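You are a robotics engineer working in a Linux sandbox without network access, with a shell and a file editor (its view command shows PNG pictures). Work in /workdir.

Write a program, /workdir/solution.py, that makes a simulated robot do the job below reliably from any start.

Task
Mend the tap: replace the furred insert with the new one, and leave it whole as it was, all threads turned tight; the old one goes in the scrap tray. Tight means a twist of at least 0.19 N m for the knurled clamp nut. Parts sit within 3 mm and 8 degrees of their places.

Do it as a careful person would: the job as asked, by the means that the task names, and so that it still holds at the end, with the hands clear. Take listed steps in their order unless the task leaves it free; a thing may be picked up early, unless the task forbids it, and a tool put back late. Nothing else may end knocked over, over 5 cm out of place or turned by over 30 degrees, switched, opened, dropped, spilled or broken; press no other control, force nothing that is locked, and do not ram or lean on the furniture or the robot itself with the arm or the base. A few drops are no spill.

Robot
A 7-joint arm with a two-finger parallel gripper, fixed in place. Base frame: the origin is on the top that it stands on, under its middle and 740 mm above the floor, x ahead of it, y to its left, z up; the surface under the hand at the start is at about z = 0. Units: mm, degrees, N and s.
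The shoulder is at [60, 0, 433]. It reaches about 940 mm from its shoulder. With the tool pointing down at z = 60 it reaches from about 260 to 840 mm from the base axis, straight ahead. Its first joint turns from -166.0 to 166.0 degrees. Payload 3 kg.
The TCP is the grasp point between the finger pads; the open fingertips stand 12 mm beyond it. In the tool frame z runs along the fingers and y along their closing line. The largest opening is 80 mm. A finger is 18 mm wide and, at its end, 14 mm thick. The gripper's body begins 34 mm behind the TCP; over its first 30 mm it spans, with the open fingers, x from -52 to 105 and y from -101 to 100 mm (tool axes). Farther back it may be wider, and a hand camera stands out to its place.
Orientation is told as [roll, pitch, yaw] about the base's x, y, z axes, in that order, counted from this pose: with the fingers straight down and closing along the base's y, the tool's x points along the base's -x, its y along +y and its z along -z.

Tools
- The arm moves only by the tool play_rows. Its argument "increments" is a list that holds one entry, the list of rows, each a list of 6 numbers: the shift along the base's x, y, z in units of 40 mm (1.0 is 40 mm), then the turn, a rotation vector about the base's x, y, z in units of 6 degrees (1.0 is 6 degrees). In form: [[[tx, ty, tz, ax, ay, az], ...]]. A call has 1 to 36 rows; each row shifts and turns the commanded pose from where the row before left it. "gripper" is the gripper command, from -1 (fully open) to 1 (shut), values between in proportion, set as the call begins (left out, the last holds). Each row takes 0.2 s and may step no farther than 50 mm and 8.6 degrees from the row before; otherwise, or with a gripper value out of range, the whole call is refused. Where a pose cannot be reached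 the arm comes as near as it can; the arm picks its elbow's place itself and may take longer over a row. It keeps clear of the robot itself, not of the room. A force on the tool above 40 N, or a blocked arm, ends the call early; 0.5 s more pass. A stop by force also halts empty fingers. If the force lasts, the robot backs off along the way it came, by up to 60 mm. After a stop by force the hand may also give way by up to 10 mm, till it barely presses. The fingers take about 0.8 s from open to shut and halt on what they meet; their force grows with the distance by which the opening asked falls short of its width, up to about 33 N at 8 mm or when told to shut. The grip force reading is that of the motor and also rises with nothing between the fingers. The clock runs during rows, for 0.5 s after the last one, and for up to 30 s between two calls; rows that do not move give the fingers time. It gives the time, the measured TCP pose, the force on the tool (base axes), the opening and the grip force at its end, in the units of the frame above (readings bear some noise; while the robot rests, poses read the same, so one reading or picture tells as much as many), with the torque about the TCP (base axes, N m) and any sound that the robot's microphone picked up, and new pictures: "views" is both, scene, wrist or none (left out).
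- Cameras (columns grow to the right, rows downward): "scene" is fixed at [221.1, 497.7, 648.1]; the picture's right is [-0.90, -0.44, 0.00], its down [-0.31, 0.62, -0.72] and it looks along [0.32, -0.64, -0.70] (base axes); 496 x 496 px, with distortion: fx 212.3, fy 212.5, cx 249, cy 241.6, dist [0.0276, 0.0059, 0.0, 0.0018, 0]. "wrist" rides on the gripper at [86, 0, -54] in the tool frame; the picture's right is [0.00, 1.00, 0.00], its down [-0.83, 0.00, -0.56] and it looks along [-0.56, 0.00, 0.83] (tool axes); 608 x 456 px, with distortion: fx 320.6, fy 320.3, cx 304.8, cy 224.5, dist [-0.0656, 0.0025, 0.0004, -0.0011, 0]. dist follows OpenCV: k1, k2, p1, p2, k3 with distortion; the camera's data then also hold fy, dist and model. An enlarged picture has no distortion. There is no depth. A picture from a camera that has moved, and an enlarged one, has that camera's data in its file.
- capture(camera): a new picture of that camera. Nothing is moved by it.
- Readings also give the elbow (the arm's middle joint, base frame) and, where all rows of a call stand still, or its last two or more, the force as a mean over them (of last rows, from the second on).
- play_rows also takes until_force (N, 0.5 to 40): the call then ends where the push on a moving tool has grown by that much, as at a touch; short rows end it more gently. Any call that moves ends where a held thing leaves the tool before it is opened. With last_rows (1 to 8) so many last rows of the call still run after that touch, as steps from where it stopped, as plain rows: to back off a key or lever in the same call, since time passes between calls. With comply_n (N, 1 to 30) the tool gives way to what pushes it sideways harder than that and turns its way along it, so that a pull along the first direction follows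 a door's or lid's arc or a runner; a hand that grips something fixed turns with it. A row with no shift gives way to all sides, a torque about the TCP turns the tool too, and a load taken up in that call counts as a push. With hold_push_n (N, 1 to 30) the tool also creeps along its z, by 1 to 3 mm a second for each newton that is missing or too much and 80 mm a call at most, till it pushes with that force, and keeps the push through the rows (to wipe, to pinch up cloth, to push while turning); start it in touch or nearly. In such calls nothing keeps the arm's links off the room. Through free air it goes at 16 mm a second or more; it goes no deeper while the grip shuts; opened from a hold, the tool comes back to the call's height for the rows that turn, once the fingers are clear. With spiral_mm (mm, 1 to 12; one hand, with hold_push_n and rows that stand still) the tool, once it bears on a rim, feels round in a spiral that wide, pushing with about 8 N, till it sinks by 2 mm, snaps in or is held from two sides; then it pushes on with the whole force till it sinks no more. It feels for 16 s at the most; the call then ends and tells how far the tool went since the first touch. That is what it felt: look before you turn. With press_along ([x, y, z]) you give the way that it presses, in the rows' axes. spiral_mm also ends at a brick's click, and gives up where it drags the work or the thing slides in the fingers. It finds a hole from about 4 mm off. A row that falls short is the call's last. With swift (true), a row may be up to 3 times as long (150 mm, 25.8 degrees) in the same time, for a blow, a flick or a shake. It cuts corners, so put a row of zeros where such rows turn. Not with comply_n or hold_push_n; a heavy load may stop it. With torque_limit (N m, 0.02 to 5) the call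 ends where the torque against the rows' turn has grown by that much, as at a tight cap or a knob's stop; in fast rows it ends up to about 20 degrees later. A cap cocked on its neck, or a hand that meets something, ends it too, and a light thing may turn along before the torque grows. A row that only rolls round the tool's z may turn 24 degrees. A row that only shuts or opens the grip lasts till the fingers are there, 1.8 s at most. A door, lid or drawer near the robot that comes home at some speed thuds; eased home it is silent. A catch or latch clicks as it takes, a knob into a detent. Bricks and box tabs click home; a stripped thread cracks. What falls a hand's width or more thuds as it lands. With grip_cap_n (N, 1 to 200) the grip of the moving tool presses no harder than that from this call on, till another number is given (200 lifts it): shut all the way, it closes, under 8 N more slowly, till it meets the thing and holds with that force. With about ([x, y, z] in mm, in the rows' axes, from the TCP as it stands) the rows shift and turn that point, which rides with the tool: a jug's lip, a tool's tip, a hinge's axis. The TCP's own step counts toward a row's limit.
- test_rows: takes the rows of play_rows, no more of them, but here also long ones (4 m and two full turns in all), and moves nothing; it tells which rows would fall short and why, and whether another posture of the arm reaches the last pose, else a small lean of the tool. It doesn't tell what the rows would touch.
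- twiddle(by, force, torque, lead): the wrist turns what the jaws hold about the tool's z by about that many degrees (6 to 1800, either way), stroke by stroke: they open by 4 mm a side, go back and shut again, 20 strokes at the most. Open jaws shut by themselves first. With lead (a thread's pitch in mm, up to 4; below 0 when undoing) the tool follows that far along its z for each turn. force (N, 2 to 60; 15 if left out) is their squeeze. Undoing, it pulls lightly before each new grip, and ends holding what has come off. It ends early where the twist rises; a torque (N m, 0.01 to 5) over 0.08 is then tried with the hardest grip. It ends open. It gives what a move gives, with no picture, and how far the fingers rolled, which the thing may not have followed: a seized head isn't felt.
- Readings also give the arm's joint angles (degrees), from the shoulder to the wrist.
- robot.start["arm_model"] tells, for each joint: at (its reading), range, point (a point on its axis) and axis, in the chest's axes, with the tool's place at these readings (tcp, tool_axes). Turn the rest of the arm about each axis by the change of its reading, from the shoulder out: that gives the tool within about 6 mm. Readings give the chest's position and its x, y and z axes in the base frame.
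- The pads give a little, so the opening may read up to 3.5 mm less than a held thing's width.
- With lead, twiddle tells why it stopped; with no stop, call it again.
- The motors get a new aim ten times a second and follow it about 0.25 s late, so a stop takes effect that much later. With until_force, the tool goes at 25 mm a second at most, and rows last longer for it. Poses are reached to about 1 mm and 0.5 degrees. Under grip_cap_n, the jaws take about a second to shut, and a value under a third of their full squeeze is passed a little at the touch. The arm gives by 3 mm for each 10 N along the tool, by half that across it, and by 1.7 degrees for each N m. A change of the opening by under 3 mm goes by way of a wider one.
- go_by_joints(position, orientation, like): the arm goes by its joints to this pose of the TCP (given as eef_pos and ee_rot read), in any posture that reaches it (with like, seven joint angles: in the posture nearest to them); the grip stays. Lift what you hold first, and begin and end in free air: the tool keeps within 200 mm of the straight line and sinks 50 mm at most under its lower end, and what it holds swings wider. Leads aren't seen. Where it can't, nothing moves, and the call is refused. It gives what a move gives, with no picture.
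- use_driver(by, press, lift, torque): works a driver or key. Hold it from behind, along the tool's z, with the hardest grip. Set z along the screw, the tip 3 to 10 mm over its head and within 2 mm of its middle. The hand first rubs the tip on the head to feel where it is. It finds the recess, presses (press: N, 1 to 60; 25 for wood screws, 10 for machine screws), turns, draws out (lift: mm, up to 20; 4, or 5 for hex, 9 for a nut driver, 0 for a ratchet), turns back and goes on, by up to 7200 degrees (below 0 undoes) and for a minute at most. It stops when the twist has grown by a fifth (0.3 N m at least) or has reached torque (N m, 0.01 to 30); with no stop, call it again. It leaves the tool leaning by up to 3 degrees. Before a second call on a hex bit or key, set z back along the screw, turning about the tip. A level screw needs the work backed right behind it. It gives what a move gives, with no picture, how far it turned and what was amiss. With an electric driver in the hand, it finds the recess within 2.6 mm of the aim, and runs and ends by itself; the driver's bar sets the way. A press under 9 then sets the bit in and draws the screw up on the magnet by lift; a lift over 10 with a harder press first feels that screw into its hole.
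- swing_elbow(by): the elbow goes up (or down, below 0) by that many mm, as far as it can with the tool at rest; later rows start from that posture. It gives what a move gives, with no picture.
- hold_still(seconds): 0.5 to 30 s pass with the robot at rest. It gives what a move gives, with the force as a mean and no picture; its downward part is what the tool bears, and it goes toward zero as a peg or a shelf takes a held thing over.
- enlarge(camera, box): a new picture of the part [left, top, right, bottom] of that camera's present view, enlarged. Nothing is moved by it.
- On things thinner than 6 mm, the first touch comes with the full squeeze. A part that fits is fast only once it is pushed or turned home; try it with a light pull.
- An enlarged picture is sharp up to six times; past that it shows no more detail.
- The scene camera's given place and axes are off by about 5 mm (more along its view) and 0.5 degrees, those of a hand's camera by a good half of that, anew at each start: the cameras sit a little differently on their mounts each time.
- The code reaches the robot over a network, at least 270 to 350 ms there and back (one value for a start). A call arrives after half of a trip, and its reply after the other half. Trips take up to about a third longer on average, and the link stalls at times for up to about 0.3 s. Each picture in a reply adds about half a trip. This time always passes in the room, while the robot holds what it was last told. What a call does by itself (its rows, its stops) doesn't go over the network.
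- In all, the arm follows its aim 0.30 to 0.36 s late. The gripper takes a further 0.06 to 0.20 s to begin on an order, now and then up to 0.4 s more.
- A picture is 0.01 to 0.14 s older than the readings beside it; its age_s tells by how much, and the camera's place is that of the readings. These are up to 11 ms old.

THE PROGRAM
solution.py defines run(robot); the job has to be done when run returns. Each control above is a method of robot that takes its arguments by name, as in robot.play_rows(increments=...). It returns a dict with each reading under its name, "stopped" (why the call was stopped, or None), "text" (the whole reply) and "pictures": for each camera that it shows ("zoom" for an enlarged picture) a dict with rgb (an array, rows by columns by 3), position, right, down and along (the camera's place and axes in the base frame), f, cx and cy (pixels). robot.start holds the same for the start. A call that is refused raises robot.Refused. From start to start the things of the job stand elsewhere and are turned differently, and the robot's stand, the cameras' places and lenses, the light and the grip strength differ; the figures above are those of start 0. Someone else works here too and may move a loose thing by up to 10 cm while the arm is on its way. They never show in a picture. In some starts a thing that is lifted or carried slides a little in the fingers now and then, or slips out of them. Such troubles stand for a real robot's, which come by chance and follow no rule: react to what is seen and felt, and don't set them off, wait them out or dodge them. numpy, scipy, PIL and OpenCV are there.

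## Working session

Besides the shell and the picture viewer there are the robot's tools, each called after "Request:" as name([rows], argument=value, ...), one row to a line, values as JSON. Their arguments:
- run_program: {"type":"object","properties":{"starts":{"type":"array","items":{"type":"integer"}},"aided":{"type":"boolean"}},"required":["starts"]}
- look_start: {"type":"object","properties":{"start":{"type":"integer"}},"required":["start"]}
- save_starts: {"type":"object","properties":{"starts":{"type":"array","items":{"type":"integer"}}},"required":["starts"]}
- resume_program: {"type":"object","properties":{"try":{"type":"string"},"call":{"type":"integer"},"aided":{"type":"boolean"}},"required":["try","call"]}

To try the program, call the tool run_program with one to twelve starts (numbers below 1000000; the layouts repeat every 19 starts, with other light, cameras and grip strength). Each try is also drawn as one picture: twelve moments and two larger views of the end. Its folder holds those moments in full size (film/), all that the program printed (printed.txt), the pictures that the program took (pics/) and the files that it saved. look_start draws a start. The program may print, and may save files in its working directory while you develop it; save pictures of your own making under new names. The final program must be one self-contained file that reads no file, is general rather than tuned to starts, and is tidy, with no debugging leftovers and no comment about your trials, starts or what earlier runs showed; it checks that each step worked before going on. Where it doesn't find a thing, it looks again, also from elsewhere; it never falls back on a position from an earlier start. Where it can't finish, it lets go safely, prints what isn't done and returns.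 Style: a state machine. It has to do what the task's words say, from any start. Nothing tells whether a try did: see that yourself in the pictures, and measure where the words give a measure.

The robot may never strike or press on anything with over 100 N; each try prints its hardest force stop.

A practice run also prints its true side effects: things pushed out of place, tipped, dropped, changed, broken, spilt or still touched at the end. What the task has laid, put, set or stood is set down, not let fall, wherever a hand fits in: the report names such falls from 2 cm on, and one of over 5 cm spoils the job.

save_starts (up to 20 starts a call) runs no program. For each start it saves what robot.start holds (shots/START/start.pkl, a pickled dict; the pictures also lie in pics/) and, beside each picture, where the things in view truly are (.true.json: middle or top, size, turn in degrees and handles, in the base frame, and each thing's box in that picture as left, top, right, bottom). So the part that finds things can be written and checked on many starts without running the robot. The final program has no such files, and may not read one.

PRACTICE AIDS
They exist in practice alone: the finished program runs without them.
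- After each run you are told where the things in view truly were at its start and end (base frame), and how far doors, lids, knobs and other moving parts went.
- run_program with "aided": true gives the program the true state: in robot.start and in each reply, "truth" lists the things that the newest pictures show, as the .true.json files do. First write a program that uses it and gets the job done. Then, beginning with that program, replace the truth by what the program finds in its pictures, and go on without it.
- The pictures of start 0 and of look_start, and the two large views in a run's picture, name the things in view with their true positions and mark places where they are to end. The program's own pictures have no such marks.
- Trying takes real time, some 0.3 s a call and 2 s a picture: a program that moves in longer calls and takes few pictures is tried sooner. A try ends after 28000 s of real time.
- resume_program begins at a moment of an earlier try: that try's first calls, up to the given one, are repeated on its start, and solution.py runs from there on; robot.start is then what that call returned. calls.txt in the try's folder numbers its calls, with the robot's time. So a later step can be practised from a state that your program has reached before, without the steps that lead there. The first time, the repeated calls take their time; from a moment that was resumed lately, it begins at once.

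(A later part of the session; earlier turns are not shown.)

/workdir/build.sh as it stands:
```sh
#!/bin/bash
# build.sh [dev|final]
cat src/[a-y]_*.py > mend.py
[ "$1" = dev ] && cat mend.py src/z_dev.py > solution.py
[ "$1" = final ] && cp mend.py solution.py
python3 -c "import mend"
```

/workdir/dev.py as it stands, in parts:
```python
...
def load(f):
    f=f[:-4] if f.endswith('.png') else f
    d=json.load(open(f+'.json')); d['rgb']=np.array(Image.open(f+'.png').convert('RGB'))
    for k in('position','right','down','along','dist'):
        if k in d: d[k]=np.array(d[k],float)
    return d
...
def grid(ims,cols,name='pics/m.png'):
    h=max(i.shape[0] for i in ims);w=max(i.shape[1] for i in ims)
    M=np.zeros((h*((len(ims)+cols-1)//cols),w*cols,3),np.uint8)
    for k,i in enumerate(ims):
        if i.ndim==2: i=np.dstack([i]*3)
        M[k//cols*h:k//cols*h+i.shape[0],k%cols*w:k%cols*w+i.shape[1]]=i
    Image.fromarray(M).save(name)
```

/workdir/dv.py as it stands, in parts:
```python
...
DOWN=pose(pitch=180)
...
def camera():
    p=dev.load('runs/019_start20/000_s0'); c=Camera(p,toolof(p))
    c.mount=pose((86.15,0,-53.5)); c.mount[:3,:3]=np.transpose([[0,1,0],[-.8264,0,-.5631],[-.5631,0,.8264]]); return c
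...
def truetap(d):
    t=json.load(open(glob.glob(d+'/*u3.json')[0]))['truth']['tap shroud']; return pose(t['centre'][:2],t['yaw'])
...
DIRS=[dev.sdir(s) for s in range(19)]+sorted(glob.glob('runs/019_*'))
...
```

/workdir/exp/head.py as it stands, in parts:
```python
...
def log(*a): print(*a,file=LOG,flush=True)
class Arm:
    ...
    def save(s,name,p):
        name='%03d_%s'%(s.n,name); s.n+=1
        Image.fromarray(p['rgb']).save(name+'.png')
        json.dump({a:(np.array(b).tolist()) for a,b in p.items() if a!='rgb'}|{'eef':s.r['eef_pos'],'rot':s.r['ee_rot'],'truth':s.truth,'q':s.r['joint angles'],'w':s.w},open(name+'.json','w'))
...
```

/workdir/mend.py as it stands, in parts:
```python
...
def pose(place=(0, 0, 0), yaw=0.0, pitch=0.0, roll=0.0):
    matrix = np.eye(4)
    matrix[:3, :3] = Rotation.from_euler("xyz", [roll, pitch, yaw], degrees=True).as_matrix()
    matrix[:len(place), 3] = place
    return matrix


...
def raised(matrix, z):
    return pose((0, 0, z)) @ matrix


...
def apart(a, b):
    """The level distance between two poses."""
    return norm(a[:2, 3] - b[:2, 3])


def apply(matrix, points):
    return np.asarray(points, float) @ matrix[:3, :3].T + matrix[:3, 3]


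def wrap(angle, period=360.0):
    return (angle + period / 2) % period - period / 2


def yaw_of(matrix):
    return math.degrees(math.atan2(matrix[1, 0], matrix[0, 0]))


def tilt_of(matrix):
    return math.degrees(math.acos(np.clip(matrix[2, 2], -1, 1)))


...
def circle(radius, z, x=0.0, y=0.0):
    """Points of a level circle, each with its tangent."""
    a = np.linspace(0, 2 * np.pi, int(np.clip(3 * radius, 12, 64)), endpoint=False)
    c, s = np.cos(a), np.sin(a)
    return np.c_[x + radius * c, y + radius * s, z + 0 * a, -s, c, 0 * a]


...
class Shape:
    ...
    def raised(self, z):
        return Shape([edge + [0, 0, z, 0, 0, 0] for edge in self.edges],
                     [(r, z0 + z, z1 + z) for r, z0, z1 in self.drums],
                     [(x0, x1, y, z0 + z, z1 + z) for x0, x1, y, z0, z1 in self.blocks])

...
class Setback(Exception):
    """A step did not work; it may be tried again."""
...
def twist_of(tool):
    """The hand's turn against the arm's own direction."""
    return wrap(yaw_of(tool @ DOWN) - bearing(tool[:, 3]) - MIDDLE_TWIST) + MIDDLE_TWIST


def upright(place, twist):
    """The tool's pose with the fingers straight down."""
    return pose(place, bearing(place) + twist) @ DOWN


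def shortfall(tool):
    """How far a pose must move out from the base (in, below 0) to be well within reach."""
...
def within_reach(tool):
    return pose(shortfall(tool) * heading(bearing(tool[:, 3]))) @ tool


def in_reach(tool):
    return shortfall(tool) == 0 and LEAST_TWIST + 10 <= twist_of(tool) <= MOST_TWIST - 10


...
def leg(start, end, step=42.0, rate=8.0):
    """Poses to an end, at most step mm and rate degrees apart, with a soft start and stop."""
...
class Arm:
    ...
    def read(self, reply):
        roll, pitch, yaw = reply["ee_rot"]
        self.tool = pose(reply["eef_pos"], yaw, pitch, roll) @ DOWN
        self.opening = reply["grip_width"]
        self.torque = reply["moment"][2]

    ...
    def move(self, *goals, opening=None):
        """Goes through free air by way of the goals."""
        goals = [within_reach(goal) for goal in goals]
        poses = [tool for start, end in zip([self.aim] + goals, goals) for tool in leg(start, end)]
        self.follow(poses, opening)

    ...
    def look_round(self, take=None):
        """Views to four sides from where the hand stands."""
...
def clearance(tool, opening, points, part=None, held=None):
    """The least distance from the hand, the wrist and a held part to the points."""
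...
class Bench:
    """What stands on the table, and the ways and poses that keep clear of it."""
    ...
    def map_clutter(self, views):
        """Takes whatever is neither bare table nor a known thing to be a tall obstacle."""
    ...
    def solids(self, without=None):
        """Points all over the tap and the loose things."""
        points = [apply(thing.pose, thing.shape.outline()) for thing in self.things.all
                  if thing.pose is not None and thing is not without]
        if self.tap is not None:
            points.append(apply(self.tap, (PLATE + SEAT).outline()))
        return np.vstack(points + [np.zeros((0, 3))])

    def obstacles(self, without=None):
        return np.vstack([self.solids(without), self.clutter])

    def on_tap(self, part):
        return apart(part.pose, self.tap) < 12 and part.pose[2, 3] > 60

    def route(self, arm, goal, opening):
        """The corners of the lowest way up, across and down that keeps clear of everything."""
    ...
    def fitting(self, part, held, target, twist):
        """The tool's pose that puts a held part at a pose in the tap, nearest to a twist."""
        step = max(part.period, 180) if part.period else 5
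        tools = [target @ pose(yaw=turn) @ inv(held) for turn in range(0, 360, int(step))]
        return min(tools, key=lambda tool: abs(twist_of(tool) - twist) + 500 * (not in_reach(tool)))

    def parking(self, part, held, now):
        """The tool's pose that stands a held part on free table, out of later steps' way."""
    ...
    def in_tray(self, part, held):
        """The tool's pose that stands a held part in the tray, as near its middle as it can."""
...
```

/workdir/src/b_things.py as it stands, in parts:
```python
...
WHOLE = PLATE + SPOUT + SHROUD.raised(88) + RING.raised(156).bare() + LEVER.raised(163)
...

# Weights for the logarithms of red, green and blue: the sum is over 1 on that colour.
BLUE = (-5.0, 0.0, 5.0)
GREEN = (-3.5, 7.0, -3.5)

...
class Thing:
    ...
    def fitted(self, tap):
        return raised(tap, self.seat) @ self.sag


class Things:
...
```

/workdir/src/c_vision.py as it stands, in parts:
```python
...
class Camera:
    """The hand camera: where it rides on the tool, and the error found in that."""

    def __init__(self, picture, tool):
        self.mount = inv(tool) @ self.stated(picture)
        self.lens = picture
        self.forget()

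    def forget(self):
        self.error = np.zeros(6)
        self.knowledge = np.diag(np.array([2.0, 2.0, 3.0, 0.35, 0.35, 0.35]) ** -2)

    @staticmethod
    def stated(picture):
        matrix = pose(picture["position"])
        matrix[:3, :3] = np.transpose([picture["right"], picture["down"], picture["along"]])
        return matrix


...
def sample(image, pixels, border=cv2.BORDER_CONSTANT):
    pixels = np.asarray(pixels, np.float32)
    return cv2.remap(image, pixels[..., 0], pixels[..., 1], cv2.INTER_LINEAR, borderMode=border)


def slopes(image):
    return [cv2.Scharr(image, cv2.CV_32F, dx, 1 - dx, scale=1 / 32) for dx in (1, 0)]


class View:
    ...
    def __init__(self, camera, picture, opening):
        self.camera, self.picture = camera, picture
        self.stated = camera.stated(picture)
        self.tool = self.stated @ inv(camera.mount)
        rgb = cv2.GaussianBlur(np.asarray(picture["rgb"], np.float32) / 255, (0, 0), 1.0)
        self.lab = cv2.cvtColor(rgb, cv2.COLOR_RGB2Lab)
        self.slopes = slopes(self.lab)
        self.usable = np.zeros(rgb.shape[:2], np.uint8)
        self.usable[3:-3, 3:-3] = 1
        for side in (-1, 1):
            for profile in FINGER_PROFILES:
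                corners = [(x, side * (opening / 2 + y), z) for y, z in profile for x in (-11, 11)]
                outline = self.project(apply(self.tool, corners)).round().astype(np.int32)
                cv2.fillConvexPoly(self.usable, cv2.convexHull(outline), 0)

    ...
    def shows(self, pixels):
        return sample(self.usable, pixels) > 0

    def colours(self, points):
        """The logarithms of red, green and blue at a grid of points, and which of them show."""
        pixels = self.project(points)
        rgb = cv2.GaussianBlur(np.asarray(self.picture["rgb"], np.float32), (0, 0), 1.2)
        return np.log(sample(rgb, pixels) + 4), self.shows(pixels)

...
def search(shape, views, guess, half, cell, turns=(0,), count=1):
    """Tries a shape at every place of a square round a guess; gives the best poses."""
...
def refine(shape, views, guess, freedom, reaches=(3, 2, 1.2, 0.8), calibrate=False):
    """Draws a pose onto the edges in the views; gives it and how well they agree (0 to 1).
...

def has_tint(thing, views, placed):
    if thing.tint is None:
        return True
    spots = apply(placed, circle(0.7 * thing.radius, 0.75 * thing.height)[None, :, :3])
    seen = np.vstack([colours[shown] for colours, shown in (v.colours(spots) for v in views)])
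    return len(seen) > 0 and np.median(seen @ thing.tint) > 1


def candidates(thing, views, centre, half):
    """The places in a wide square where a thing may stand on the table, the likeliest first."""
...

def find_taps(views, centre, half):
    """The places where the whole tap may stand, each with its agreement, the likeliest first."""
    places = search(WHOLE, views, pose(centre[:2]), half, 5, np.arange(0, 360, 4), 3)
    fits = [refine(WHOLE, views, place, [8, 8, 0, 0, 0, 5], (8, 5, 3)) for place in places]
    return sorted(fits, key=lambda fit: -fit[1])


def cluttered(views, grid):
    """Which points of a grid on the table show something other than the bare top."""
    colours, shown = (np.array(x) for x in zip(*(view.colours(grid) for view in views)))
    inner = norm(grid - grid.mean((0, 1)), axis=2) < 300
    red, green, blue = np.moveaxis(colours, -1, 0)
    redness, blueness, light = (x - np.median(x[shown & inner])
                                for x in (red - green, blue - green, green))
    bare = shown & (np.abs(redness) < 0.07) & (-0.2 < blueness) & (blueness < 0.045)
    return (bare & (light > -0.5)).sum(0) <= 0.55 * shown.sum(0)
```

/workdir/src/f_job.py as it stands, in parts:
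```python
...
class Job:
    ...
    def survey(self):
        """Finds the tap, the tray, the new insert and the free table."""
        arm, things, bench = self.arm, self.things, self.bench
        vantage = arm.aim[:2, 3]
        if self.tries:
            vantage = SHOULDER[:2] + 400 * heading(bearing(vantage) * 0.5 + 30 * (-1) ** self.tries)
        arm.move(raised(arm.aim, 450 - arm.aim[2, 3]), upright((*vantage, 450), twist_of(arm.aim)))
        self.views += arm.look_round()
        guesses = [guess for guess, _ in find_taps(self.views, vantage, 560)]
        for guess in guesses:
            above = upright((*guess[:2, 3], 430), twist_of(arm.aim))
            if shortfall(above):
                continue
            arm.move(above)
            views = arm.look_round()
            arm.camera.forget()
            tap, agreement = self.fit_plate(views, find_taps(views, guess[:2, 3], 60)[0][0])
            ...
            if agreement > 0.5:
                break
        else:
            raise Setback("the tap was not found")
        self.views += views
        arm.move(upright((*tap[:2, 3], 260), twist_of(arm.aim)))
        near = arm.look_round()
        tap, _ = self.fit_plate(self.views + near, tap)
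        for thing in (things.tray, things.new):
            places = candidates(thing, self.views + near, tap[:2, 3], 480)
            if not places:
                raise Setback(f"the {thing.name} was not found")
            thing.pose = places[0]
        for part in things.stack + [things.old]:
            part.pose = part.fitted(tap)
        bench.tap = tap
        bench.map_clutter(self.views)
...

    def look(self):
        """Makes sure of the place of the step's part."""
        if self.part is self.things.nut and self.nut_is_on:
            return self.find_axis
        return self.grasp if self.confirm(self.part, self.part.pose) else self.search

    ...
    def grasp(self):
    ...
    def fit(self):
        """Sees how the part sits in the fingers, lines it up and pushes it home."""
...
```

```bash
cd /workdir && python3 - <<'E'
import re
def sub(f,a,b,n=1):
    s=open(f).read(); assert s.count(a)>=1,(f,a); open(f,'w').write(s.replace(a,b) if n==0 else s.replace(a,b,n))
sub('src/b_things.py','''# Weights for the logarithms of red, green and blue: the sum is over 1 on that colour.
BLUE = (-5.0, 0.0, 5.0)
GREEN = (-3.5, 7.0, -3.5)''','''# Weights for the logarithms of red, green and blue: on that colour the sum is 1 over the table's.
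BLUE = (-4.5, 0.0, 4.5)
GREEN = (-6.0, 12.0, -6.0)''')
sub('src/c_vision.py','''    """The hand camera: where it rides on the tool, and the error found in that."""
''','''    """The hand camera: where it rides on the tool, the error in that, and its colour cast."""
''')
sub('src/c_vision.py','''        self.lens = picture
''','''        self.lens = picture
        self.table_colour = np.zeros(3)
''')
sub('src/c_vision.py','''def has_tint(thing, views, placed):
    if thing.tint is None:
        return True
    spots = apply(placed, circle(0.7 * thing.radius, 0.75 * thing.height)[None, :, :3])
    seen = np.vstack([colours[shown] for colours, shown in (v.colours(spots) for v in views)])
    return len(seen) > 0 and np.median(seen @ thing.tint) > 1
''','''def colours_on(views, placed, radius, z):
    """The colours that the views show on a circle about a pose."""
    spots = apply(placed, circle(radius, z)[None, :, :3])
    return np.vstack([colours[shown] for colours, shown in (v.colours(spots) for v in views)])


def has_tint(thing, views, placed):
    if thing.tint is None:
        return True
    seen = colours_on(views, placed, 0.7 * thing.radius, 0.75 * thing.height)
    return len(seen) > 0 and np.median((seen - views[0].camera.table_colour) @ thing.tint) > 1
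''')
sub('src/c_vision.py','''        self.slopes = slopes(self.lab)
''','''        self.slopes = slopes(self.lab)
        self.rgb = rgb
''')
sub('src/c_vision.py','''        rgb = cv2.GaussianBlur(np.asarray(self.picture["rgb"], np.float32), (0, 0), 1.2)
        return np.log(sample(rgb, pixels) + 4), self.shows(pixels)''','''        return np.log(sample(self.rgb, pixels) + 0.016), self.shows(pixels)''')
sub('src/c_vision.py','''        rgb = cv2.GaussianBlur(np.asarray(picture["rgb"], np.float32) / 255, (0, 0), 1.0)
        self.lab = cv2.cvtColor(rgb, cv2.COLOR_RGB2Lab)
        self.slopes = slopes(self.lab)
        self.rgb = rgb
        self.usable = np.zeros(rgb.shape[:2], np.uint8)''','''        self.rgb = cv2.GaussianBlur(np.asarray(picture["rgb"], np.float32) / 255, (0, 0), 1.0)
        self.lab = cv2.cvtColor(self.rgb, cv2.COLOR_RGB2Lab)
        self.slopes = slopes(self.lab)
        self.usable = np.zeros(self.rgb.shape[:2], np.uint8)''')
s=open('src/f_job.py').read()
a=s.index('        guesses = [guess for guess, _ in find_taps'); b=s.index('        for thing in (things.tray, things.new):')
s=s[:a]+'''        for guess, _ in find_taps(self.views, vantage, 560):
            above = upright((*guess[:2, 3], 430), twist_of(arm.aim))
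            if shortfall(above) == 0:
                arm.move(above)
                views = arm.look_round()
                tap, agreement = find_taps(views, guess[:2, 3], 60)[0]
                if agreement > 0.45:
                    break
        else:
            raise Setback("the tap was not found")
        self.views += views
        arm.move(upright((*tap[:2, 3], 260), twist_of(arm.aim)))
        near = arm.look_round()
        arm.camera.forget()
        tap, _ = refine(WHOLE, self.views + near, tap, [20, 20, 0, 0, 0, 10],
                        (8, 8, 6, 4, 3, 3, 2, 1.2), calibrate=True)
        arm.camera.table_colour = np.median(colours_on(views + near, tap, 160, 0), 0)
'''+s[b:]
a=s.index('    @staticmethod\n    def fit_plate'); b=s.index('    def look(self)')
s=s[:a]+s[b:]
open('src/f_job.py','w').write(s)
E
./build.sh && cat > /tmp/t6.py <<'E'
import sys; sys.path.insert(0,'/workdir')
from dv import *
for d in DIRS[int(sys.argv[1]):int(sys.argv[2])]:
    t0=time.time()
    c=camera(); T=truetap(d); S=views(c,d,'s?'); A=views(c,d,'t?'); U=views(c,d,'u?')
    tr_=U[-1].picture['truth']
    g=find_taps(S,S[0].tool[:2,3],560); t1=time.time()
    tap,a=find_taps(A,g[0][0][:2,3],60)[0]
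    fa=find_taps(A,g[1][0][:2,3],60)[0][1] if apart(g[1][0],g[0][0])>150 else 0
    tap,b=refine(WHOLE, S+A+U, tap, [20, 20, 0, 0, 0, 10],(8, 8, 6, 4, 3, 3, 2, 1.2), calibrate=True); t2=time.time()
    c.table_colour = np.median(colours_on(A+U, tap, 160, 0), 0)
    th=Things(); out=''
    for x,n in((th.tray,'scrap tray'),(th.new,'new insert')):
        pl=candidates(x,S+A+U,tap[:2,3],480)
        x.pose=pl[0]; t=tr_[n]
        out+=f" {len(pl)} {x.pose[:2,3]-t.get('centre',t.get('top'))[:2]} {wrap(yaw_of(x.pose)-t['yaw'],180):.0f}"
    print(d[10:],[round(float(x[1]),2) for x in g],round(apart(g[0][0],T)),'%.2f f%.2f %.2f'%(a,fa,b),tap[:2,3]-T[:2,3],'%.2f'%wrap(yaw_of(tap)-yaw_of(T)),out,'%.1f %.1f %.1f'%(t1-t0,t2-t1,time.time()-t2),flush=True)
    for p in th.stack+[th.old]: p.pose=p.fitted(tap)
    be=Bench(th); be.tap=tap; be.map_clutter(S+A)
    pickle.dump(be,open('/tmp/bench_%s.pkl'%d.split('start')[1],'wb'))
E
export OMP_NUM_THREADS=1; (python3 /tmp/t6.py 0 16 > /tmp/o1 2>&1 &  python3 /tmp/t6.py 16 31 > /tmp/o2 2>&1; wait); cat /tmp/o1 /tmp/o2
```

```text
tart0 [0.38, 0.23, 0.11] 7 0.28 f0.00 0.64 [0.05 0.14] 0.38  2 [1.61 0.73] -0 1 [ 0.46 -0.34] 59 3.8 1.9 4.8
tart1 [0.38, 0.19, 0.11] 6 0.38 f0.00 0.62 [-0.5   0.31] -0.24  1 [ 1.08 -0.27] -0 1 [-0.45 -0.83] -18 4.2 2.6 5.6
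tart2 [0.52, 0.14, 0.12] 3 0.48 f0.15 0.66 [-0.28 -0.04] -0.18  1 [-0.24  1.76] -0 1 [-0.27  0.94] -69 10.1 4.6 7.2
tart3 [0.4, 0.16, 0.16] 9 0.25 f0.00 0.65 [ 0.05 -0.61] 0.08  1 [ 0.6  -0.04] -0 1 [0.9  0.55] -62 6.5 2.7 9.0
tart4 [0.42, 0.22, 0.13] 0 0.41 f0.00 0.60 [-0.99  0.01] -0.15  1 [-2.22 -4.4 ] -0 1 [0.76 0.16] -56 4.8 3.9 5.1
tart5 [0.42, 0.18, 0.18] 3 0.31 f0.00 0.64 [-0.15 -0.28] 0.12  2 [0.2  0.85] 0 1 [-0.23 -0.52] -70 3.9 2.0 5.4
tart6 [0.4, 0.23, 0.14] 2 0.34 f0.00 0.62 [ 0.09 -0.48] 0.08  1 [-0.45 -0.08] 0 1 [-0.03 -0.4 ] -51 3.8 2.1 4.0
tart7 [0.34, 0.22, 0.2] 2 0.38 f0.00 0.64 [-0.22  0.53] 0.02  1 [-1.01  0.17] 0 1 [-0.39  0.34] -58 2.9 1.9 4.7
tart8 [0.48, 0.13, 0.11] 4 0.39 f0.11 0.67 [0.6  0.44] -0.09  1 [-0.6   0.46] -0 1 [0.73 0.1 ] 46 3.8 3.1 5.2
tart9 [0.55, 0.23, 0.21] 1 0.56 f0.00 0.64 [ 0.16 -0.54] 0.16  1 [0.68 0.8 ] -0 1 [0.36 0.53] 27 6.5 2.3 5.7
tart10 [0.47, 0.07, 0.07] 5 0.58 f0.11 0.64 [0.4  0.73] -0.17  1 [-1.18  1.41] -0 1 [0.53 0.87] 48 5.5 5.0 5.7
tart11 [0.47, 0.13, 0.07] 6 0.37 f0.00 0.65 [-0.33  0.43] 0.19  1 [-0.19  1.24] 0 1 [-0.02  0.65] 33 6.3 4.6 5.9
tart12 [0.46, 0.2, 0.08] 3 0.38 f0.00 0.62 [-0.52 -0.06] -0.03  1 [ 0.24 -0.33] -0 1 [-0.79 -0.32] -79 3.8 2.0 5.4
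tart13 [0.52, 0.11, 0.11] 6 0.55 f0.15 0.65 [ 0.17 -0.07] 0.01  1 [ 2.65 -0.65] -1 1 [-0.18 -0.66] 85 4.1 4.3 5.4
tart14 [0.52, 0.18, 0.15] 1 0.56 f0.00 0.62 [ 0.65 -0.14] 0.26  2 [0.98 1.05] 0 1 [0.99 0.69] 15 4.6 2.3 4.3
tart15 [0.48, 0.21, 0.18] 1 0.41 f0.00 0.67 [0.03 0.15] 0.20  1 [ 0.02 -2.65] -0 1 [0.48 0.24] -51 3.2 1.8 4.0
tart16 [0.43, 0.15, 0.13] 6 0.40 f0.18 0.63 [-0.15 -0.14] -0.04  1 [-3.    0.47] -0 1 [0.21 0.07] -22 3.5 3.0 4.6
tart17 [0.44, 0.19, 0.12] 2 0.38 f0.00 0.62 [-0.77  0.27] -0.01  1 [ 0.78 -0.85] 0 1 [-1.01  0.21] -58 4.5 3.1 7.3
tart18 [0.49, 0.25, 0.1] 4 0.46 f0.00 0.63 [-0.21  0.15] -0.09  1 [-0.61  1.72] 0 1 [-1.21  1.35] -28 4.4 2.0 6.8
tart20 [0.41, 0.15, 0.13] 4 0.40 f0.15 0.63 [-0.06  0.59] -0.01  1 [1.32 0.94] 0 1 [0.31 0.31] -18 7.1 3.2 6.1
tart21 [0.46, 0.22, 0.13] 3 0.49 f0.00 0.67 [-0.15  0.09] -0.05  2 [0.08 1.28] -0 1 [-0.49  0.54] -69 4.9 6.2 7.1
tart22 [0.45, 0.25, 0.23] 4 0.32 f0.00 0.65 [0.83 0.25] -0.01  1 [2.26 1.55] -1 1 [2.3  0.68] -62 4.1 3.5 6.7
tart23 [0.37, 0.14, 0.09] 5 0.62 f0.14 0.64 [-0.42  0.07] -0.21  1 [-0.29  1.24] -1 1 [1.55 1.23] -56 3.3 2.8 3.9
tart24 [0.41, 0.17, 0.15] 3 0.36 f0.10 0.68 [-0.19 -0.09] 0.09  1 [-3.35 -4.22] -0 1 [-0.37 -0.4 ] -70 3.1 3.0 5.2
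tart25 [0.48, 0.14, 0.14] 6 0.49 f0.07 0.63 [0.23 0.39] -0.16  1 [ 3.92 -1.92] -0 1 [1.   0.74] -51 3.9 2.8 6.1
tart26 [0.52, 0.27, 0.09] 2 0.44 f0.00 0.66 [ 0.03 -0.47] -0.06  1 [-0.31 -0.96] -0 1 [-0.14 -1.01] -58 6.7 2.7 7.4
tart27 [0.34, 0.16, 0.14] 3 0.40 f0.11 0.63 [-0.48  0.07] -0.17  1 [-1.89  0.05] -0 1 [-0.55 -0.21] 46 4.2 4.3 6.4
tart28 [0.49, 0.25, 0.13] 3 0.31 f0.00 0.63 [ 0.57 -0.54] 0.14  1 [ 1.21 -0.64] -0 1 [ 0.48 -0.14] 27 4.0 2.0 6.0
tart29 [0.51, 0.22, 0.13] 1 0.61 f0.00 0.62 [0.09 0.21] -0.23  1 [2.09 4.85] -0 1 [0.64 0.4 ] 48 4.1 3.4 5.2
tart30 [0.61, 0.3, 0.29] 3 0.59 f0.00 0.65 [-0.95  0.74] -0.10  1 [0.33 0.88] -0 1 [-0.06  0.44] 33 6.2 1.7 5.3
tart31 [0.46, 0.23, 0.21] 2 0.40 f0.00 0.59 [-0.57 -0.38] 0.03  1 [-1.66 -2.02] 0 1 [-0.61 -0.69] -79 5.0 2.0 4.4
```

```bash
cd /workdir && python3 - <<'E'
s=open('src/f_job.py').read()
a=s.index('        for guess, _ in find_taps(self.views'); b=s.index('        arm.camera.table_colour')
s=s[:a]+'''        for guess in find_taps(self.views, vantage, 560):
            above = upright((*guess[:2, 3], 430), twist_of(arm.aim))
            if shortfall(above) == 0:
                arm.move(above)
                views = arm.look_round()
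                tap, agreement = fit_tap(self.views + views, find_taps(views, guess[:2, 3], 60)[0])
                if agreement > 0.42:
                    break
        else:
            raise Setback("the tap was not found")
        self.views += views
        arm.move(upright((*tap[:2, 3], 260), twist_of(arm.aim)))
        near = arm.look_round()
        tap, _ = fit_tap(self.views + near, tap)
'''+s[b:]
open('src/f_job.py','w').write(s)
s=open('src/c_vision.py').read()
a=s.index('def find_taps'); b=s.index('def cluttered')
s=s[:a]+'''def find_taps(views, centre, half):
    """The places where the whole tap may stand, the likeliest first."""
    places = search(WHOLE, views, pose(centre[:2]), half, 5, np.arange(0, 360, 4), 3)
    fits = [refine(WHOLE, views, place, [8, 8, 0, 0, 0, 5], (8, 5, 3)) for place in places]
    return [placed for placed, _ in sorted(fits, key=lambda fit: -fit[1])]


def fit_tap(views, guess):
    """The whole tap's pose and agreement, with the camera's error found afresh on it."""
    views[0].camera.forget()
    return refine(WHOLE, views, guess, [20, 20, 0, 0, 0, 10], (8, 8, 6, 4, 3, 3, 2, 1.2), True)


'''+s[b:]
open('src/c_vision.py','w').write(s)
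E
./build.sh && cat > /tmp/t9.py <<'E'
import sys; sys.path.insert(0,'/workdir')
from dv import *
for d in DIRS[int(sys.argv[1]):int(sys.argv[2])]:
    c=camera(); T=truetap(d); S=views(c,d,'s?'); A=views(c,d,'t?'); U=views(c,d,'u?')
    g=find_taps(S,S[0].tool[:2,3],560)
    tap,a=fit_tap(S+A,find_taps(A,g[0][:2,3],60)[0]); e=tap[:2,3]-T[:2,3]
    tap,b=fit_tap(S+A+U,tap)
    fa=[(round(apart(x,T)),round(wrap(yaw_of(x)-yaw_of(T))),round(float(fit_tap(S+A,x)[1]),2)) for x in g[1:]]
    print(d[10:],'%.2f %.2f'%(a,b),e,tap[:2,3]-T[:2,3],fa,flush=True)
E
export OMP_NUM_THREADS=1; (python3 /tmp/t9.py 0 16 > /tmp/o1 2>&1 &  python3 /tmp/t9.py 16 31 > /tmp/o2 2>&1; wait); cat /tmp/o1 /tmp/o2
```

```text
tart0 0.65 0.64 [ 0.32 -0.07] [0.05 0.14] [(107, -178, 0.27), (146, -2, 0.07)]
tart1 0.60 0.62 [-0.62  0.41] [-0.5   0.31] [(114, 179, 0.29), (322, 103, 0.09)]
tart2 0.65 0.66 [-0.44  0.14] [-0.28 -0.04] [(344, -85, 0.15), (375, 86, 0.11)]
tart3 0.66 0.65 [ 0.38 -0.59] [ 0.05 -0.61] [(73, 178, 0.16), (107, 174, 0.2)]
tart4 0.58 0.60 [-0.84  0.37] [-0.99  0.01] [(112, -180, 0.28), (52, -4, 0.14)]
tart5 0.61 0.64 [ 0.05 -0.46] [-0.15 -0.28] [(106, -177, 0.29), (59, -178, 0.22)]
tart6 0.62 0.62 [ 0.14 -0.63] [ 0.09 -0.48] [(105, -178, 0.3), (230, 8, 0.13)]
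tart7 0.61 0.64 [-0.26  0.49] [-0.21  0.53] [(61, 180, 0.31), (108, -175, 0.29)]
tart8 0.65 0.67 [0.6  0.43] [0.6  0.44] [(308, 174, 0.1), (382, -92, 0.1)]
tart9 0.63 0.64 [ 0.32 -0.75] [ 0.16 -0.54] [(106, 179, 0.33), (71, 176, 0.25)]
tart10 0.60 0.64 [0.33 1.11] [0.4  0.73] [(431, 46, 0.09), (439, -129, 0.07)]
tart11 0.60 0.65 [-0.26  0.26] [-0.33  0.43] [(129, 4, 0.12), (316, -135, 0.1)]
tart12 0.63 0.61 [-0.73  0.03] [-0.5  -0.03] [(110, -179, 0.28), (400, 176, 0.1)]
tart13 0.64 0.65 [ 0.05 -0.05] [ 0.17 -0.07] [(329, -15, 0.11), (435, 179, 0.1)]
tart14 0.60 0.62 [ 0.74 -0.32] [ 0.65 -0.14] [(82, -178, 0.24), (72, -178, 0.15)]
tart15 0.66 0.67 [0.01 0.46] [0.03 0.15] [(79, -180, 0.26), (110, 179, 0.32)]
tart16 0.63 0.63 [0.06 0.  ] [-0.15 -0.14] [(439, 98, 0.13), (455, 96, 0.15)]
tart17 0.61 0.62 [-0.8   0.46] [-0.77  0.27] [(108, -176, 0.3), (128, -3, 0.13)]
tart18 0.66 0.63 [-0.26  0.58] [-0.21  0.15] [(111, 178, 0.36), (363, -88, 0.09)]
tart20 0.61 0.63 [0.05 0.81] [-0.06  0.59] [(405, 172, 0.15), (482, 38, 0.13)]
tart21 0.68 0.67 [-0.19  0.24] [-0.15  0.09] [(74, 178, 0.25), (357, 96, 0.16)]
tart22 0.64 0.65 [1.19 0.13] [0.83 0.25] [(64, 180, 0.33), (99, -178, 0.27)]
tart23 0.60 0.64 [-0.15  0.33] [-0.42  0.07] [(202, -54, 0.15), (540, 145, 0.09)]
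tart24 0.68 0.68 [ 0.05 -0.18] [-0.18 -0.09] [(412, 135, 0.13), (430, -44, 0.16)]
tart25 0.60 0.63 [0.35 0.56] [0.23 0.39] [(423, -45, 0.14), (279, -172, 0.11)]
tart26 0.64 0.66 [-0.28 -0.5 ] [ 0.02 -0.47] [(114, 180, 0.3), (90, 16, 0.08)]
tart27 0.64 0.63 [-0.55 -0.05] [-0.48  0.07] [(419, 91, 0.11), (502, -87, 0.19)]
tart28 0.63 0.63 [ 0.81 -0.64] [ 0.57 -0.54] [(101, -180, 0.31), (279, 135, 0.1)]
tart29 0.61 0.62 [-0.24  0.56] [0.08 0.21] [(108, -179, 0.29), (275, 180, 0.12)]
tart30 0.64 0.65 [-1.18  1.2 ] [-0.96  0.75] [(59, -180, 0.35), (99, 180, 0.31)]
tart31 0.58 0.59 [-0.63 -0.23] [-0.57 -0.38] [(62, 180, 0.28), (109, -179, 0.28)]
```

```bash
cd /workdir && sed -i 's/if agreement > 0.42:/if agreement > 0.47:/' src/f_job.py && ./build.sh && cat > /tmp/t10.py <<'E'
import sys; sys.path.insert(0,'/workdir')
from dv import *
import types
from PIL import Image
def picture(be,tools,s):
    im=np.clip(be.room*2,0,200).astype(np.uint8); im=cv2.resize(np.dstack([im]*3),None,fx=2,fy=2,interpolation=0)[::-1].copy()
    def px(p): q=(np.asarray(p)[...,:2]-be.grid[0,0,:2])/be.CELL*2; q[...,1]=im.shape[0]-1-q[...,1]; return q.astype(int)
    for p in px(be.solids()): cv2.circle(im,tuple(map(int,p)),0,(255,0,0),-1)
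    cv2.circle(im,tuple(map(int,px(np.zeros(2)))),20,(0,0,255),1)
    for t in tools:
        q=px(apply(t,[(-52,-101,-34),(40,-101,-34),(40,-60,-34),(112,-60,-34),(112,60,-34),(40,60,-34),(40,101,-34),(-52,101,-34)])); cv2.polylines(im,[q.astype(np.int32)],True,(0,160,0),1)
    cv2.putText(im,str(s),(4,14),0,.5,(255,255,0),1); return im
ims=[]
for s in map(int,sys.argv[2:]):
    be=pickle.load(open(f'/tmp/bench_{s}.pkl','rb')); th=be.things; t0=time.time()
    th.old.pose=th.old.fitted(be.tap)
    arm=types.SimpleNamespace(aim=upright((*be.tap[:2,3],260),0),part=None,held=None); out=[];tools=[]
    def go(goal,w):
        r=be.route(arm,goal,w); r=[within_reach(g) for g in r]
        n=sum(len(leg(a,b)) for a,b in zip([arm.aim]+r,r)); arm.aim=r[-1]; return round(max(x[2,3] for x in r))
    def take(p):
        tool,room=be.grasp(p,arm.aim)
        if room<8: tool,room=be.grasp(p,arm.aim,(0,-15,15,-22,22,-28,28))
        z=go(raised(tool,42),p.width+26); arm.part=p; arm.held=inv(tool)@p.pose
        arm.aim=raised(tool,p.mouth+10-p.pose[2,3] if be.on_tap(p) else 25)
        out.append(f'{p.name[:3]} r{room:.0f} tw{twist_of(tool):.0f} l{tilt_of(tool@DOWN):.0f} z{z}'+('' if in_reach(tool) else ' UNREACH')); return tool
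    def park(p):
        tool=be.parking(p,arm.held,arm.aim); z=go(raised(tool,70),p.width); p.pose=tool@arm.held; arm.part=None; arm.aim=raised(tool,65)
        out.append(f'P{apart(p.pose,be.tap):.0f} z{z} |')
    try:
        for p in th.stack: take(p); park(p)
        take(th.old); tool=be.in_tray(th.old,arm.held); z=go(raised(tool,65),34); th.old.pose=tool@arm.held; arm.part=None; tools.append(tool)
        out.append(f'TRAY {apply(inv(th.tray.pose),th.old.pose[:3,3]).round()} l{tilt_of(tool@DOWN):.0f} room{clearance(tool,46,be.obstacles(th.old)):.0f} z{z} |')
        tools.append(take(th.new))
        if tilt_of(arm.held@DOWN)>10: park(th.new); take(th.new)
        ims.append(picture(be,tools,s))
        for p in [th.new]+th.stack[::-1]:
            if p is not th.new: take(p)
            tool=be.fitting(p,arm.held,raised(be.tap,p.seat),170 if p is th.nut else (twist_of(arm.aim)+45)/2); z=go(raised(tool,p.mouth-p.seat+16),p.width)
            out.append(f'F{twist_of(tool):.0f} z{z} c{clearance(tool,p.width+24,be.obstacles(p)):.0f}'+('' if in_reach(tool) else ' UNREACH')+' |'); p.pose=p.fitted(be.tap); arm.part=None; arm.aim=raised(tool,65)
    except Setback as e: out.append(f'!!! {e}'); ims.append(picture(be,tools,s))
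    print(s,' '.join(out),'%.0fs'%(time.time()-t0),flush=True)
ims+= [ims[0]*0]*(-len(ims)%4)
Image.fromarray(np.vstack([np.hstack(ims[i:i+4]) for i in range(0,len(ims),4)])).save(sys.argv[1])
E
export OMP_NUM_THREADS=1; (python3 /tmp/t10.py pics/m.png 0 1 2 3 4 5 6 7 8 9 > /tmp/o1 2>&1 &  python3 /tmp/t10.py pics/m2.png 10 11 12 13 14 15 16 17 18 > /tmp/o2 2>&1; wait); cat /tmp/o1 /tmp/o2
```

```text
Traceback (most recent call last):
  File "/tmp/t10.py", line 31, in <module>
    for p in th.stack: take(p); park(p)
                       ~~~~^^^
  File "/tmp/t10.py", line 24, in take
    z=go(raised(tool,42),p.width+26); arm.part=p; arm.held=inv(tool)@p.pose
  File "/tmp/t10.py", line 19, in go
    r=be.route(arm,goal,w); r=[within_reach(g) for g in r]
  File "/workdir/mend.py", line 812, in route
    corners = [ends[0]] * (z > arm.aim[2, 3] + 1) + [ends[1]] * (z > goal[2, 3] + 1)
              ~~~~~~~~~~^~~~~~~~~~~~~~~~~~~~~~~~~
TypeError: can't multiply sequence by non-int of type 'numpy.bool'
Traceback (most recent call last):
  File "/tmp/t10.py", line 31, in <module>
    for p in th.stack: take(p); park(p)
                       ~~~~^^^
  File "/tmp/t10.py", line 24, in take
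    z=go(raised(tool,42),p.width+26); arm.part=p; arm.held=inv(tool)@p.pose
  File "/tmp/t10.py", line 19, in go
    r=be.route(arm,goal,w); r=[within_reach(g) for g in r]
  File "/workdir/mend.py", line 812, in route
    corners = [ends[0]] * (z > arm.aim[2, 3] + 1) + [ends[1]] * (z > goal[2, 3] + 1)
              ~~~~~~~~~~^~~~~~~~~~~~~~~~~~~~~~~~~
TypeError: can't multiply sequence by non-int of type 'numpy.bool'
```

```bash
cd /workdir && python3 - <<'E'
s=open('src/e_bench.py').read()
s=s.replace('''        corners = [ends[0]] * (z > arm.aim[2, 3] + 1) + [ends[1]] * (z > goal[2, 3] + 1)
        return corners + [goal]''','''        return [end for end, tool in zip(ends, (arm.aim, goal)) if z > tool[2, 3] + 1] + [goal]''')
open('src/e_bench.py','w').write(s)
E
./build.sh; export OMP_NUM_THREADS=1; (python3 /tmp/t10.py pics/m.png 0 1 2 3 4 5 6 7 8 9 > /tmp/o1 2>&1 &  python3 /tmp/t10.py pics/m2.png 10 11 12 13 14 15 16 17 18 > /tmp/o2 2>&1; wait); cat /tmp/o1 /tmp/o2
```

```text
0 lev r46 tw41 l0 z260 P171 z218 | hea r44 tw56 l0 z212 P272 z218 | shr r44 tw56 l0 z217 P300 z267 | cla r44 tw41 l0 z216 P313 z266 | car r44 tw56 l0 z210 P326 z280 | fur r44 tw56 l0 z310 TRAY [-0.  0.  4.] l0 room14 z146 | new r-26 tw35 l0 z94 F86 z140 c2 | car r35 tw45 l0 z298 F41 z286 c29 | cla r28 tw48 l0 z222 F166 z254 c-9 | shr r102 tw52 l0 z216 F51 z261 c-10 | hea r42 tw51 l0 z216 F46 z212 c-8 | lev r39 tw63 l7 z234 F26 z212 c-6 | 30s
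1 lev r95 tw42 l0 z260 P197 z218 | hea r95 tw42 l0 z212 P312 z218 | shr r95 tw42 l0 z217 P316 z267 | cla r95 tw42 l0 z216 P200 z266 | car r95 tw42 l0 z210 P313 z184 | fur r95 tw42 l0 z154 TRAY [  0. -16.   4.] l0 room-11 z146 | new r34 tw52 l0 z94 F27 z140 c2 | car r28 tw40 l0 z178 F27 z178 c30 | cla r31 tw36 l0 z222 F167 z254 c-9 | shr r41 tw43 l0 z216 F47 z261 c-10 | hea r35 tw41 l0 z216 F42 z212 c-7 | lev r41 tw40 l7 z234 F72 z212 c-7 | 41s
2 lev r42 tw39 l0 z260 P180 z218 | hea r42 tw39 l0 z212 P256 z218 | shr r30 tw54 l0 z217 P316 z267 | cla r42 tw39 l0 z216 P310 z266 | car r42 tw39 l0 z210 P171 z184 | fur r42 tw39 l0 z154 TRAY [24.  0.  4.] l0 room-79 z146 | new r-45 tw44 l0 z94 F69 z140 c2 | car r25 tw62 l0 z178 F129 z178 c30 | cla r53 tw54 l0 z222 F169 z254 c-8 | shr r53 tw47 l0 z216 F44 z261 c-10 | hea r41 tw50 l0 z216 F49 z212 c-8 | lev r26 tw49 l7 z234 F69 z212 c-7 | 27s
3 lev r35 tw42 l0 z260 P171 z218 | hea r32 tw42 l0 z212 P226 z290 | shr r32 tw42 l0 z289 P209 z267 | cla r32 tw42 l0 z216 P283 z266 | car r32 tw42 l0 z210 P303 z184 | fur r32 tw42 l0 z178 TRAY [ -0. -16.   4.] l0 room8 z146 | new r27 tw55 l0 z94 F87 z140 c2 | car r83 tw56 l0 z178 F57 z178 c30 | cla r52 tw46 l0 z222 F167 z254 c-7 | shr r45 tw47 l0 z216 F47 z261 c-10 | hea r38 tw16 l0 z288 F32 z284 c-8 | lev r30 tw35 l7 z234 F27 z213 c-7 | 26s
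4 lev r103 tw37 l0 z260 P206 z218 | hea r102 tw52 l0 z212 P300 z218 | shr r102 tw37 l0 z217 P198 z267 | cla r102 tw37 l0 z216 P284 z266 | car r102 tw37 l0 z210 P141 z184 | fur r102 tw52 l0 z154 TRAY [-0.  0.  4.] l0 room13 z146 | new r-19 tw37 l0 z94 F22 z140 c2 | car r33 tw106 l0 z178 F22 z178 c29 | cla r38 tw41 l0 z222 F167 z254 c-8 | shr r27 tw56 l0 z216 F52 z261 c-11 | hea r24 tw37 l0 z216 F42 z212 c-8 | lev r38 tw64 l7 z234 F37 z212 c-7 | 49s
5 lev r90 tw39 l0 z260 P171 z218 | hea r68 tw54 l0 z212 P171 z218 | shr r90 tw39 l0 z217 P260 z267 | cla r90 tw39 l0 z216 P278 z266 | car r68 tw54 l0 z210 P281 z184 | fur r68 tw54 l0 z154 TRAY [-0. -8. 11.] l24 room7 z182 | new r4 tw46 l28 z315 P305 z310 | new r45 tw42 l0 z89 F84 z140 c2 | car r37 tw48 l0 z178 F9 z178 c30 | cla r29 tw47 l0 z222 F169 z290 c-9 | shr r89 tw42 l0 z216 F44 z261 c-7 | hea r32 tw51 l0 z216 F49 z212 c-7 | lev r32 tw42 l7 z234 F9 z213 c-8 | 26s
6 lev r19 tw47 l0 z272 P172 z218 | hea r13 tw47 l0 z212 P316 z218 | shr r13 tw47 l0 z217 P322 z267 | cla r13 tw47 l0 z216 P209 z266 | car r13 tw47 l0 z210 P206 z280 | fur r13 tw47 l0 z154 TRAY [-16.   0.   4.] l0 room-51 z146 | new r26 tw-80 l0 z94 F77 z140 c2 | car r32 tw-20 l0 z286 F62 z286 c13 | cla r51 tw46 l0 z222 F167 z254 c-8 | shr r62 tw45 l0 z216 F47 z261 c-11 | hea r36 tw50 l0 z216 F47 z212 c-8 | lev r33 tw45 l7 z234 F107 z212 c-6 | 36s
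7 lev r130 tw43 l0 z260 P251 z218 | hea r130 tw43 l0 z212 P279 z218 | shr r130 tw43 l0 z217 P312 z267 | cla r130 tw43 l0 z216 P144 z266 | car r130 tw43 l0 z210 P170 z184 | fur r130 tw43 l0 z154 TRAY [16.  8.  4.] l0 room-94 z146 | new r21 tw-75 l0 z106 F-17 z140 c2 | car r33 tw44 l0 z178 F-2 z178 c30 | cla r25 tw73 l0 z222 F168 z254 c-7 | shr r47 tw45 l0 z216 F43 z261 c-11 | hea r63 tw37 l0 z216 F43 z212 c-8 | lev r51 tw46 l7 z234 F88 z212 c-4 | 33s
8 lev r175 tw34 l0 z260 P179 z218 | hea r175 tw34 l0 z212 P228 z218 | shr r167 tw49 l0 z217 P301 z267 | cla r167 tw49 l0 z216 P146 z266 | car r167 tw49 l0 z210 P152 z184 | fur r167 tw49 l0 z154 TRAY [ 8. -8.  4.] l0 room-32 z146 | new r13 tw8 l0 z94 F94 z140 c2 | car r30 tw22 l0 z178 F-56 z178 c30 | cla r25 tw62 l0 z222 F169 z254 c-9 | shr r56 tw52 l0 z216 F49 z261 c-9 | hea r25 tw45 l0 z216 F44 z212 c-7 | lev r31 tw51 l7 z234 F124 z212 c-6 | 17s
9 lev r34 tw45 l0 z260 P170 z218 | hea r32 tw45 l0 z212 P279 z218 | shr r31 tw45 l0 z217 P305 z267 | cla r31 tw45 l0 z216 P312 z266 | car r31 tw45 l0 z210 P141 z184 | fur r31 tw45 l0 z154 TRAY [ 0. -8.  4.] l0 room11 z146 | new r44 tw49 l0 z94 F75 z140 c2 | car r33 tw89 l0 z178 F30 z178 c26 | cla r48 tw40 l0 z222 F170 z254 c-7 | shr r51 tw46 l0 z216 F45 z261 c-9 | hea r40 tw37 l0 z216 F40 z212 c-8 | lev r31 tw37 l7 z234 F30 z212 c-8 | 26s
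10 lev r58 tw43 l0 z260 P220 z218 | hea r56 tw43 l0 z212 P220 z218 | shr r56 tw43 l0 z217 P310 z267 | cla r56 tw43 l0 z216 P305 z266 | car r56 tw43 l0 z210 P190 z184 | fur r56 tw43 l0 z154 TRAY [-0.  0.  4.] l0 room13 z146 | new r29 tw-30 l0 z106 F28 z140 c2 | car r26 tw-1 l0 z178 F43 z178 c30 | cla r58 tw44 l0 z222 F168 z254 c-10 | shr r74 tw48 l0 z216 F48 z261 c-8 | hea r39 tw49 l0 z216 F48 z212 c-7 | lev r39 tw41 l7 z234 F73 z212 c-8 | 18s
11 lev r20 tw40 l0 z260 P179 z218 | hea r14 tw40 l0 z212 P310 z218 | shr r14 tw55 l0 z217 P322 z267 | cla r14 tw40 l0 z216 P322 z266 | car r14 tw40 l0 z210 !!! there is no free place for the cartridge 32s
12 lev r60 tw37 l0 z260 P184 z218 | hea r58 tw37 l0 z212 P301 z218 | shr r58 tw37 l0 z217 P204 z267 | cla r58 tw37 l0 z216 P316 z266 | car r58 tw37 l0 z210 P305 z184 | fur r58 tw52 l0 z154 TRAY [-16.  -0.   4.] l0 room-66 z146 | new r17 tw-60 l0 z94 F82 z140 c2 | car r44 tw50 l0 z178 F37 z178 c30 | cla r42 tw39 l0 z222 F167 z254 c-8 | shr r49 tw52 l0 z216 F47 z261 c-10 | hea r35 tw53 l0 z216 F47 z212 c-8 | lev r36 tw49 l7 z234 F82 z212 c-6 | 25s
13 lev r62 tw41 l0 z260 P180 z218 | hea r62 tw41 l0 z212 P323 z218 | shr r62 tw41 l0 z217 P300 z267 | cla r62 tw41 l0 z216 P156 z266 | car r62 tw41 l0 z210 P253 z184 | fur r62 tw41 l0 z154 TRAY [ 8. -8.  4.] l0 room-45 z146 | new r-43 tw51 l0 z118 F-34 z140 c2 | car r25 tw32 l0 z178 F56 z178 c30 | cla r20 tw45 l0 z222 F166 z254 c-9 | shr r54 tw44 l0 z216 F46 z261 c-10 | hea r41 tw40 l0 z216 F41 z212 c-7 | lev r39 tw40 l7 z234 F56 z212 c-8 | 34s
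14 lev r195 tw37 l0 z260 P179 z218 | hea r195 tw37 l0 z212 P189 z218 | shr r195 tw37 l0 z217 P200 z267 | cla r195 tw52 l0 z216 P280 z266 | car r195 tw52 l0 z210 P305 z184 | fur r195 tw52 l0 z154 TRAY [0. 0. 4.] l0 room12 z146 | new r33 tw56 l0 z94 F37 z140 c2 | car r48 tw46 l0 z178 F52 z178 c30 | cla r40 tw44 l0 z222 F167 z254 c-7 | shr r44 tw48 l0 z216 F47 z261 c-8 | hea r34 tw44 l0 z216 F42 z212 c-7 | lev r46 tw42 l7 z234 F52 z212 c-6 | 18s
15 lev r68 tw39 l0 z260 P180 z218 | hea r66 tw39 l0 z212 P256 z218 | shr r66 tw54 l0 z217 P251 z267 | cla r66 tw39 l0 z216 P305 z266 | car r66 tw39 l0 z210 P171 z184 | fur r66 tw39 l0 z154 TRAY [ 16. -16.   4.] l0 room-78 z146 | new r27 tw-34 l0 z94 F-21 z140 c2 | car r29 tw32 l0 z178 F99 z178 c29 | cla r72 tw48 l0 z222 F169 z254 c-8 | shr r45 tw55 l0 z216 F49 z261 c-10 | hea r41 tw50 l0 z216 F49 z212 c-8 | lev r26 tw49 l7 z234 F69 z212 c-7 | 27s
16 lev r28 tw44 l0 z260 P171 z218 | hea r28 tw44 l0 z212 P272 z218 | shr r28 tw44 l0 z217 P300 z267 | cla r28 tw44 l0 z216 P313 z266 | car r28 tw44 l0 z210 P152 z184 | fur r28 tw44 l0 z154 TRAY [ 0. -0.  4.] l0 room12 z146 | new r7 tw162 l22 z94 P316 z94 | new r28 tw41 l0 z90 F89 z140 c2 | car r28 tw107 l0 z178 F149 z178 c30 | cla r28 tw44 l0 z222 F169 z254 c-7 | shr r69 tw48 l0 z216 F49 z261 c-10 | hea r31 tw52 l0 z216 F49 z212 c-8 | lev r27 tw58 l7 z234 F104 z212 c-6 | 20s
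17 lev r90 tw47 l0 z260 P242 z218 | hea r90 tw47 l0 z212 P278 z218 | shr r90 tw47 l0 z217 P206 z267 | cla r90 tw47 l0 z216 P215 z266 | car r90 tw47 l0 z210 P141 z184 | fur r90 tw47 l0 z154 TRAY [ 0. -0.  4.] l0 room12 z146 | new r8 tw111 l28 z94 P160 z94 | new r25 tw82 l0 z89 F77 z140 c2 | car r31 tw114 l0 z178 F32 z178 c30 | cla r57 tw40 l0 z222 F167 z254 c-8 | shr r33 tw42 l0 z216 F42 z261 c-10 | hea r27 tw49 l0 z216 F47 z212 c-8 | lev r65 tw43 l7 z234 F107 z212 c-6 | 43s
18 lev r60 tw39 l0 z260 P179 z218 | hea r59 tw39 l0 z212 P215 z218 | shr r59 tw54 l0 z217 P242 z267 | cla r59 tw39 l0 z216 P255 z266 | car r59 tw54 l0 z210 P171 z184 | fur r59 tw54 l0 z154 TRAY [24.  0.  4.] l0 room-80 z146 | new r-55 tw49 l0 z94 F84 z140 c2 | car r43 tw77 l0 z178 F54 z178 c29 | cla r47 tw52 l0 z222 F169 z254 c-8 | shr r41 tw56 l0 z216 F49 z261 c-10 | hea r44 tw48 l0 z216 F49 z212 c-8 | lev r29 tw34 l7 z234 F84 z212 c-6 | 25s
```

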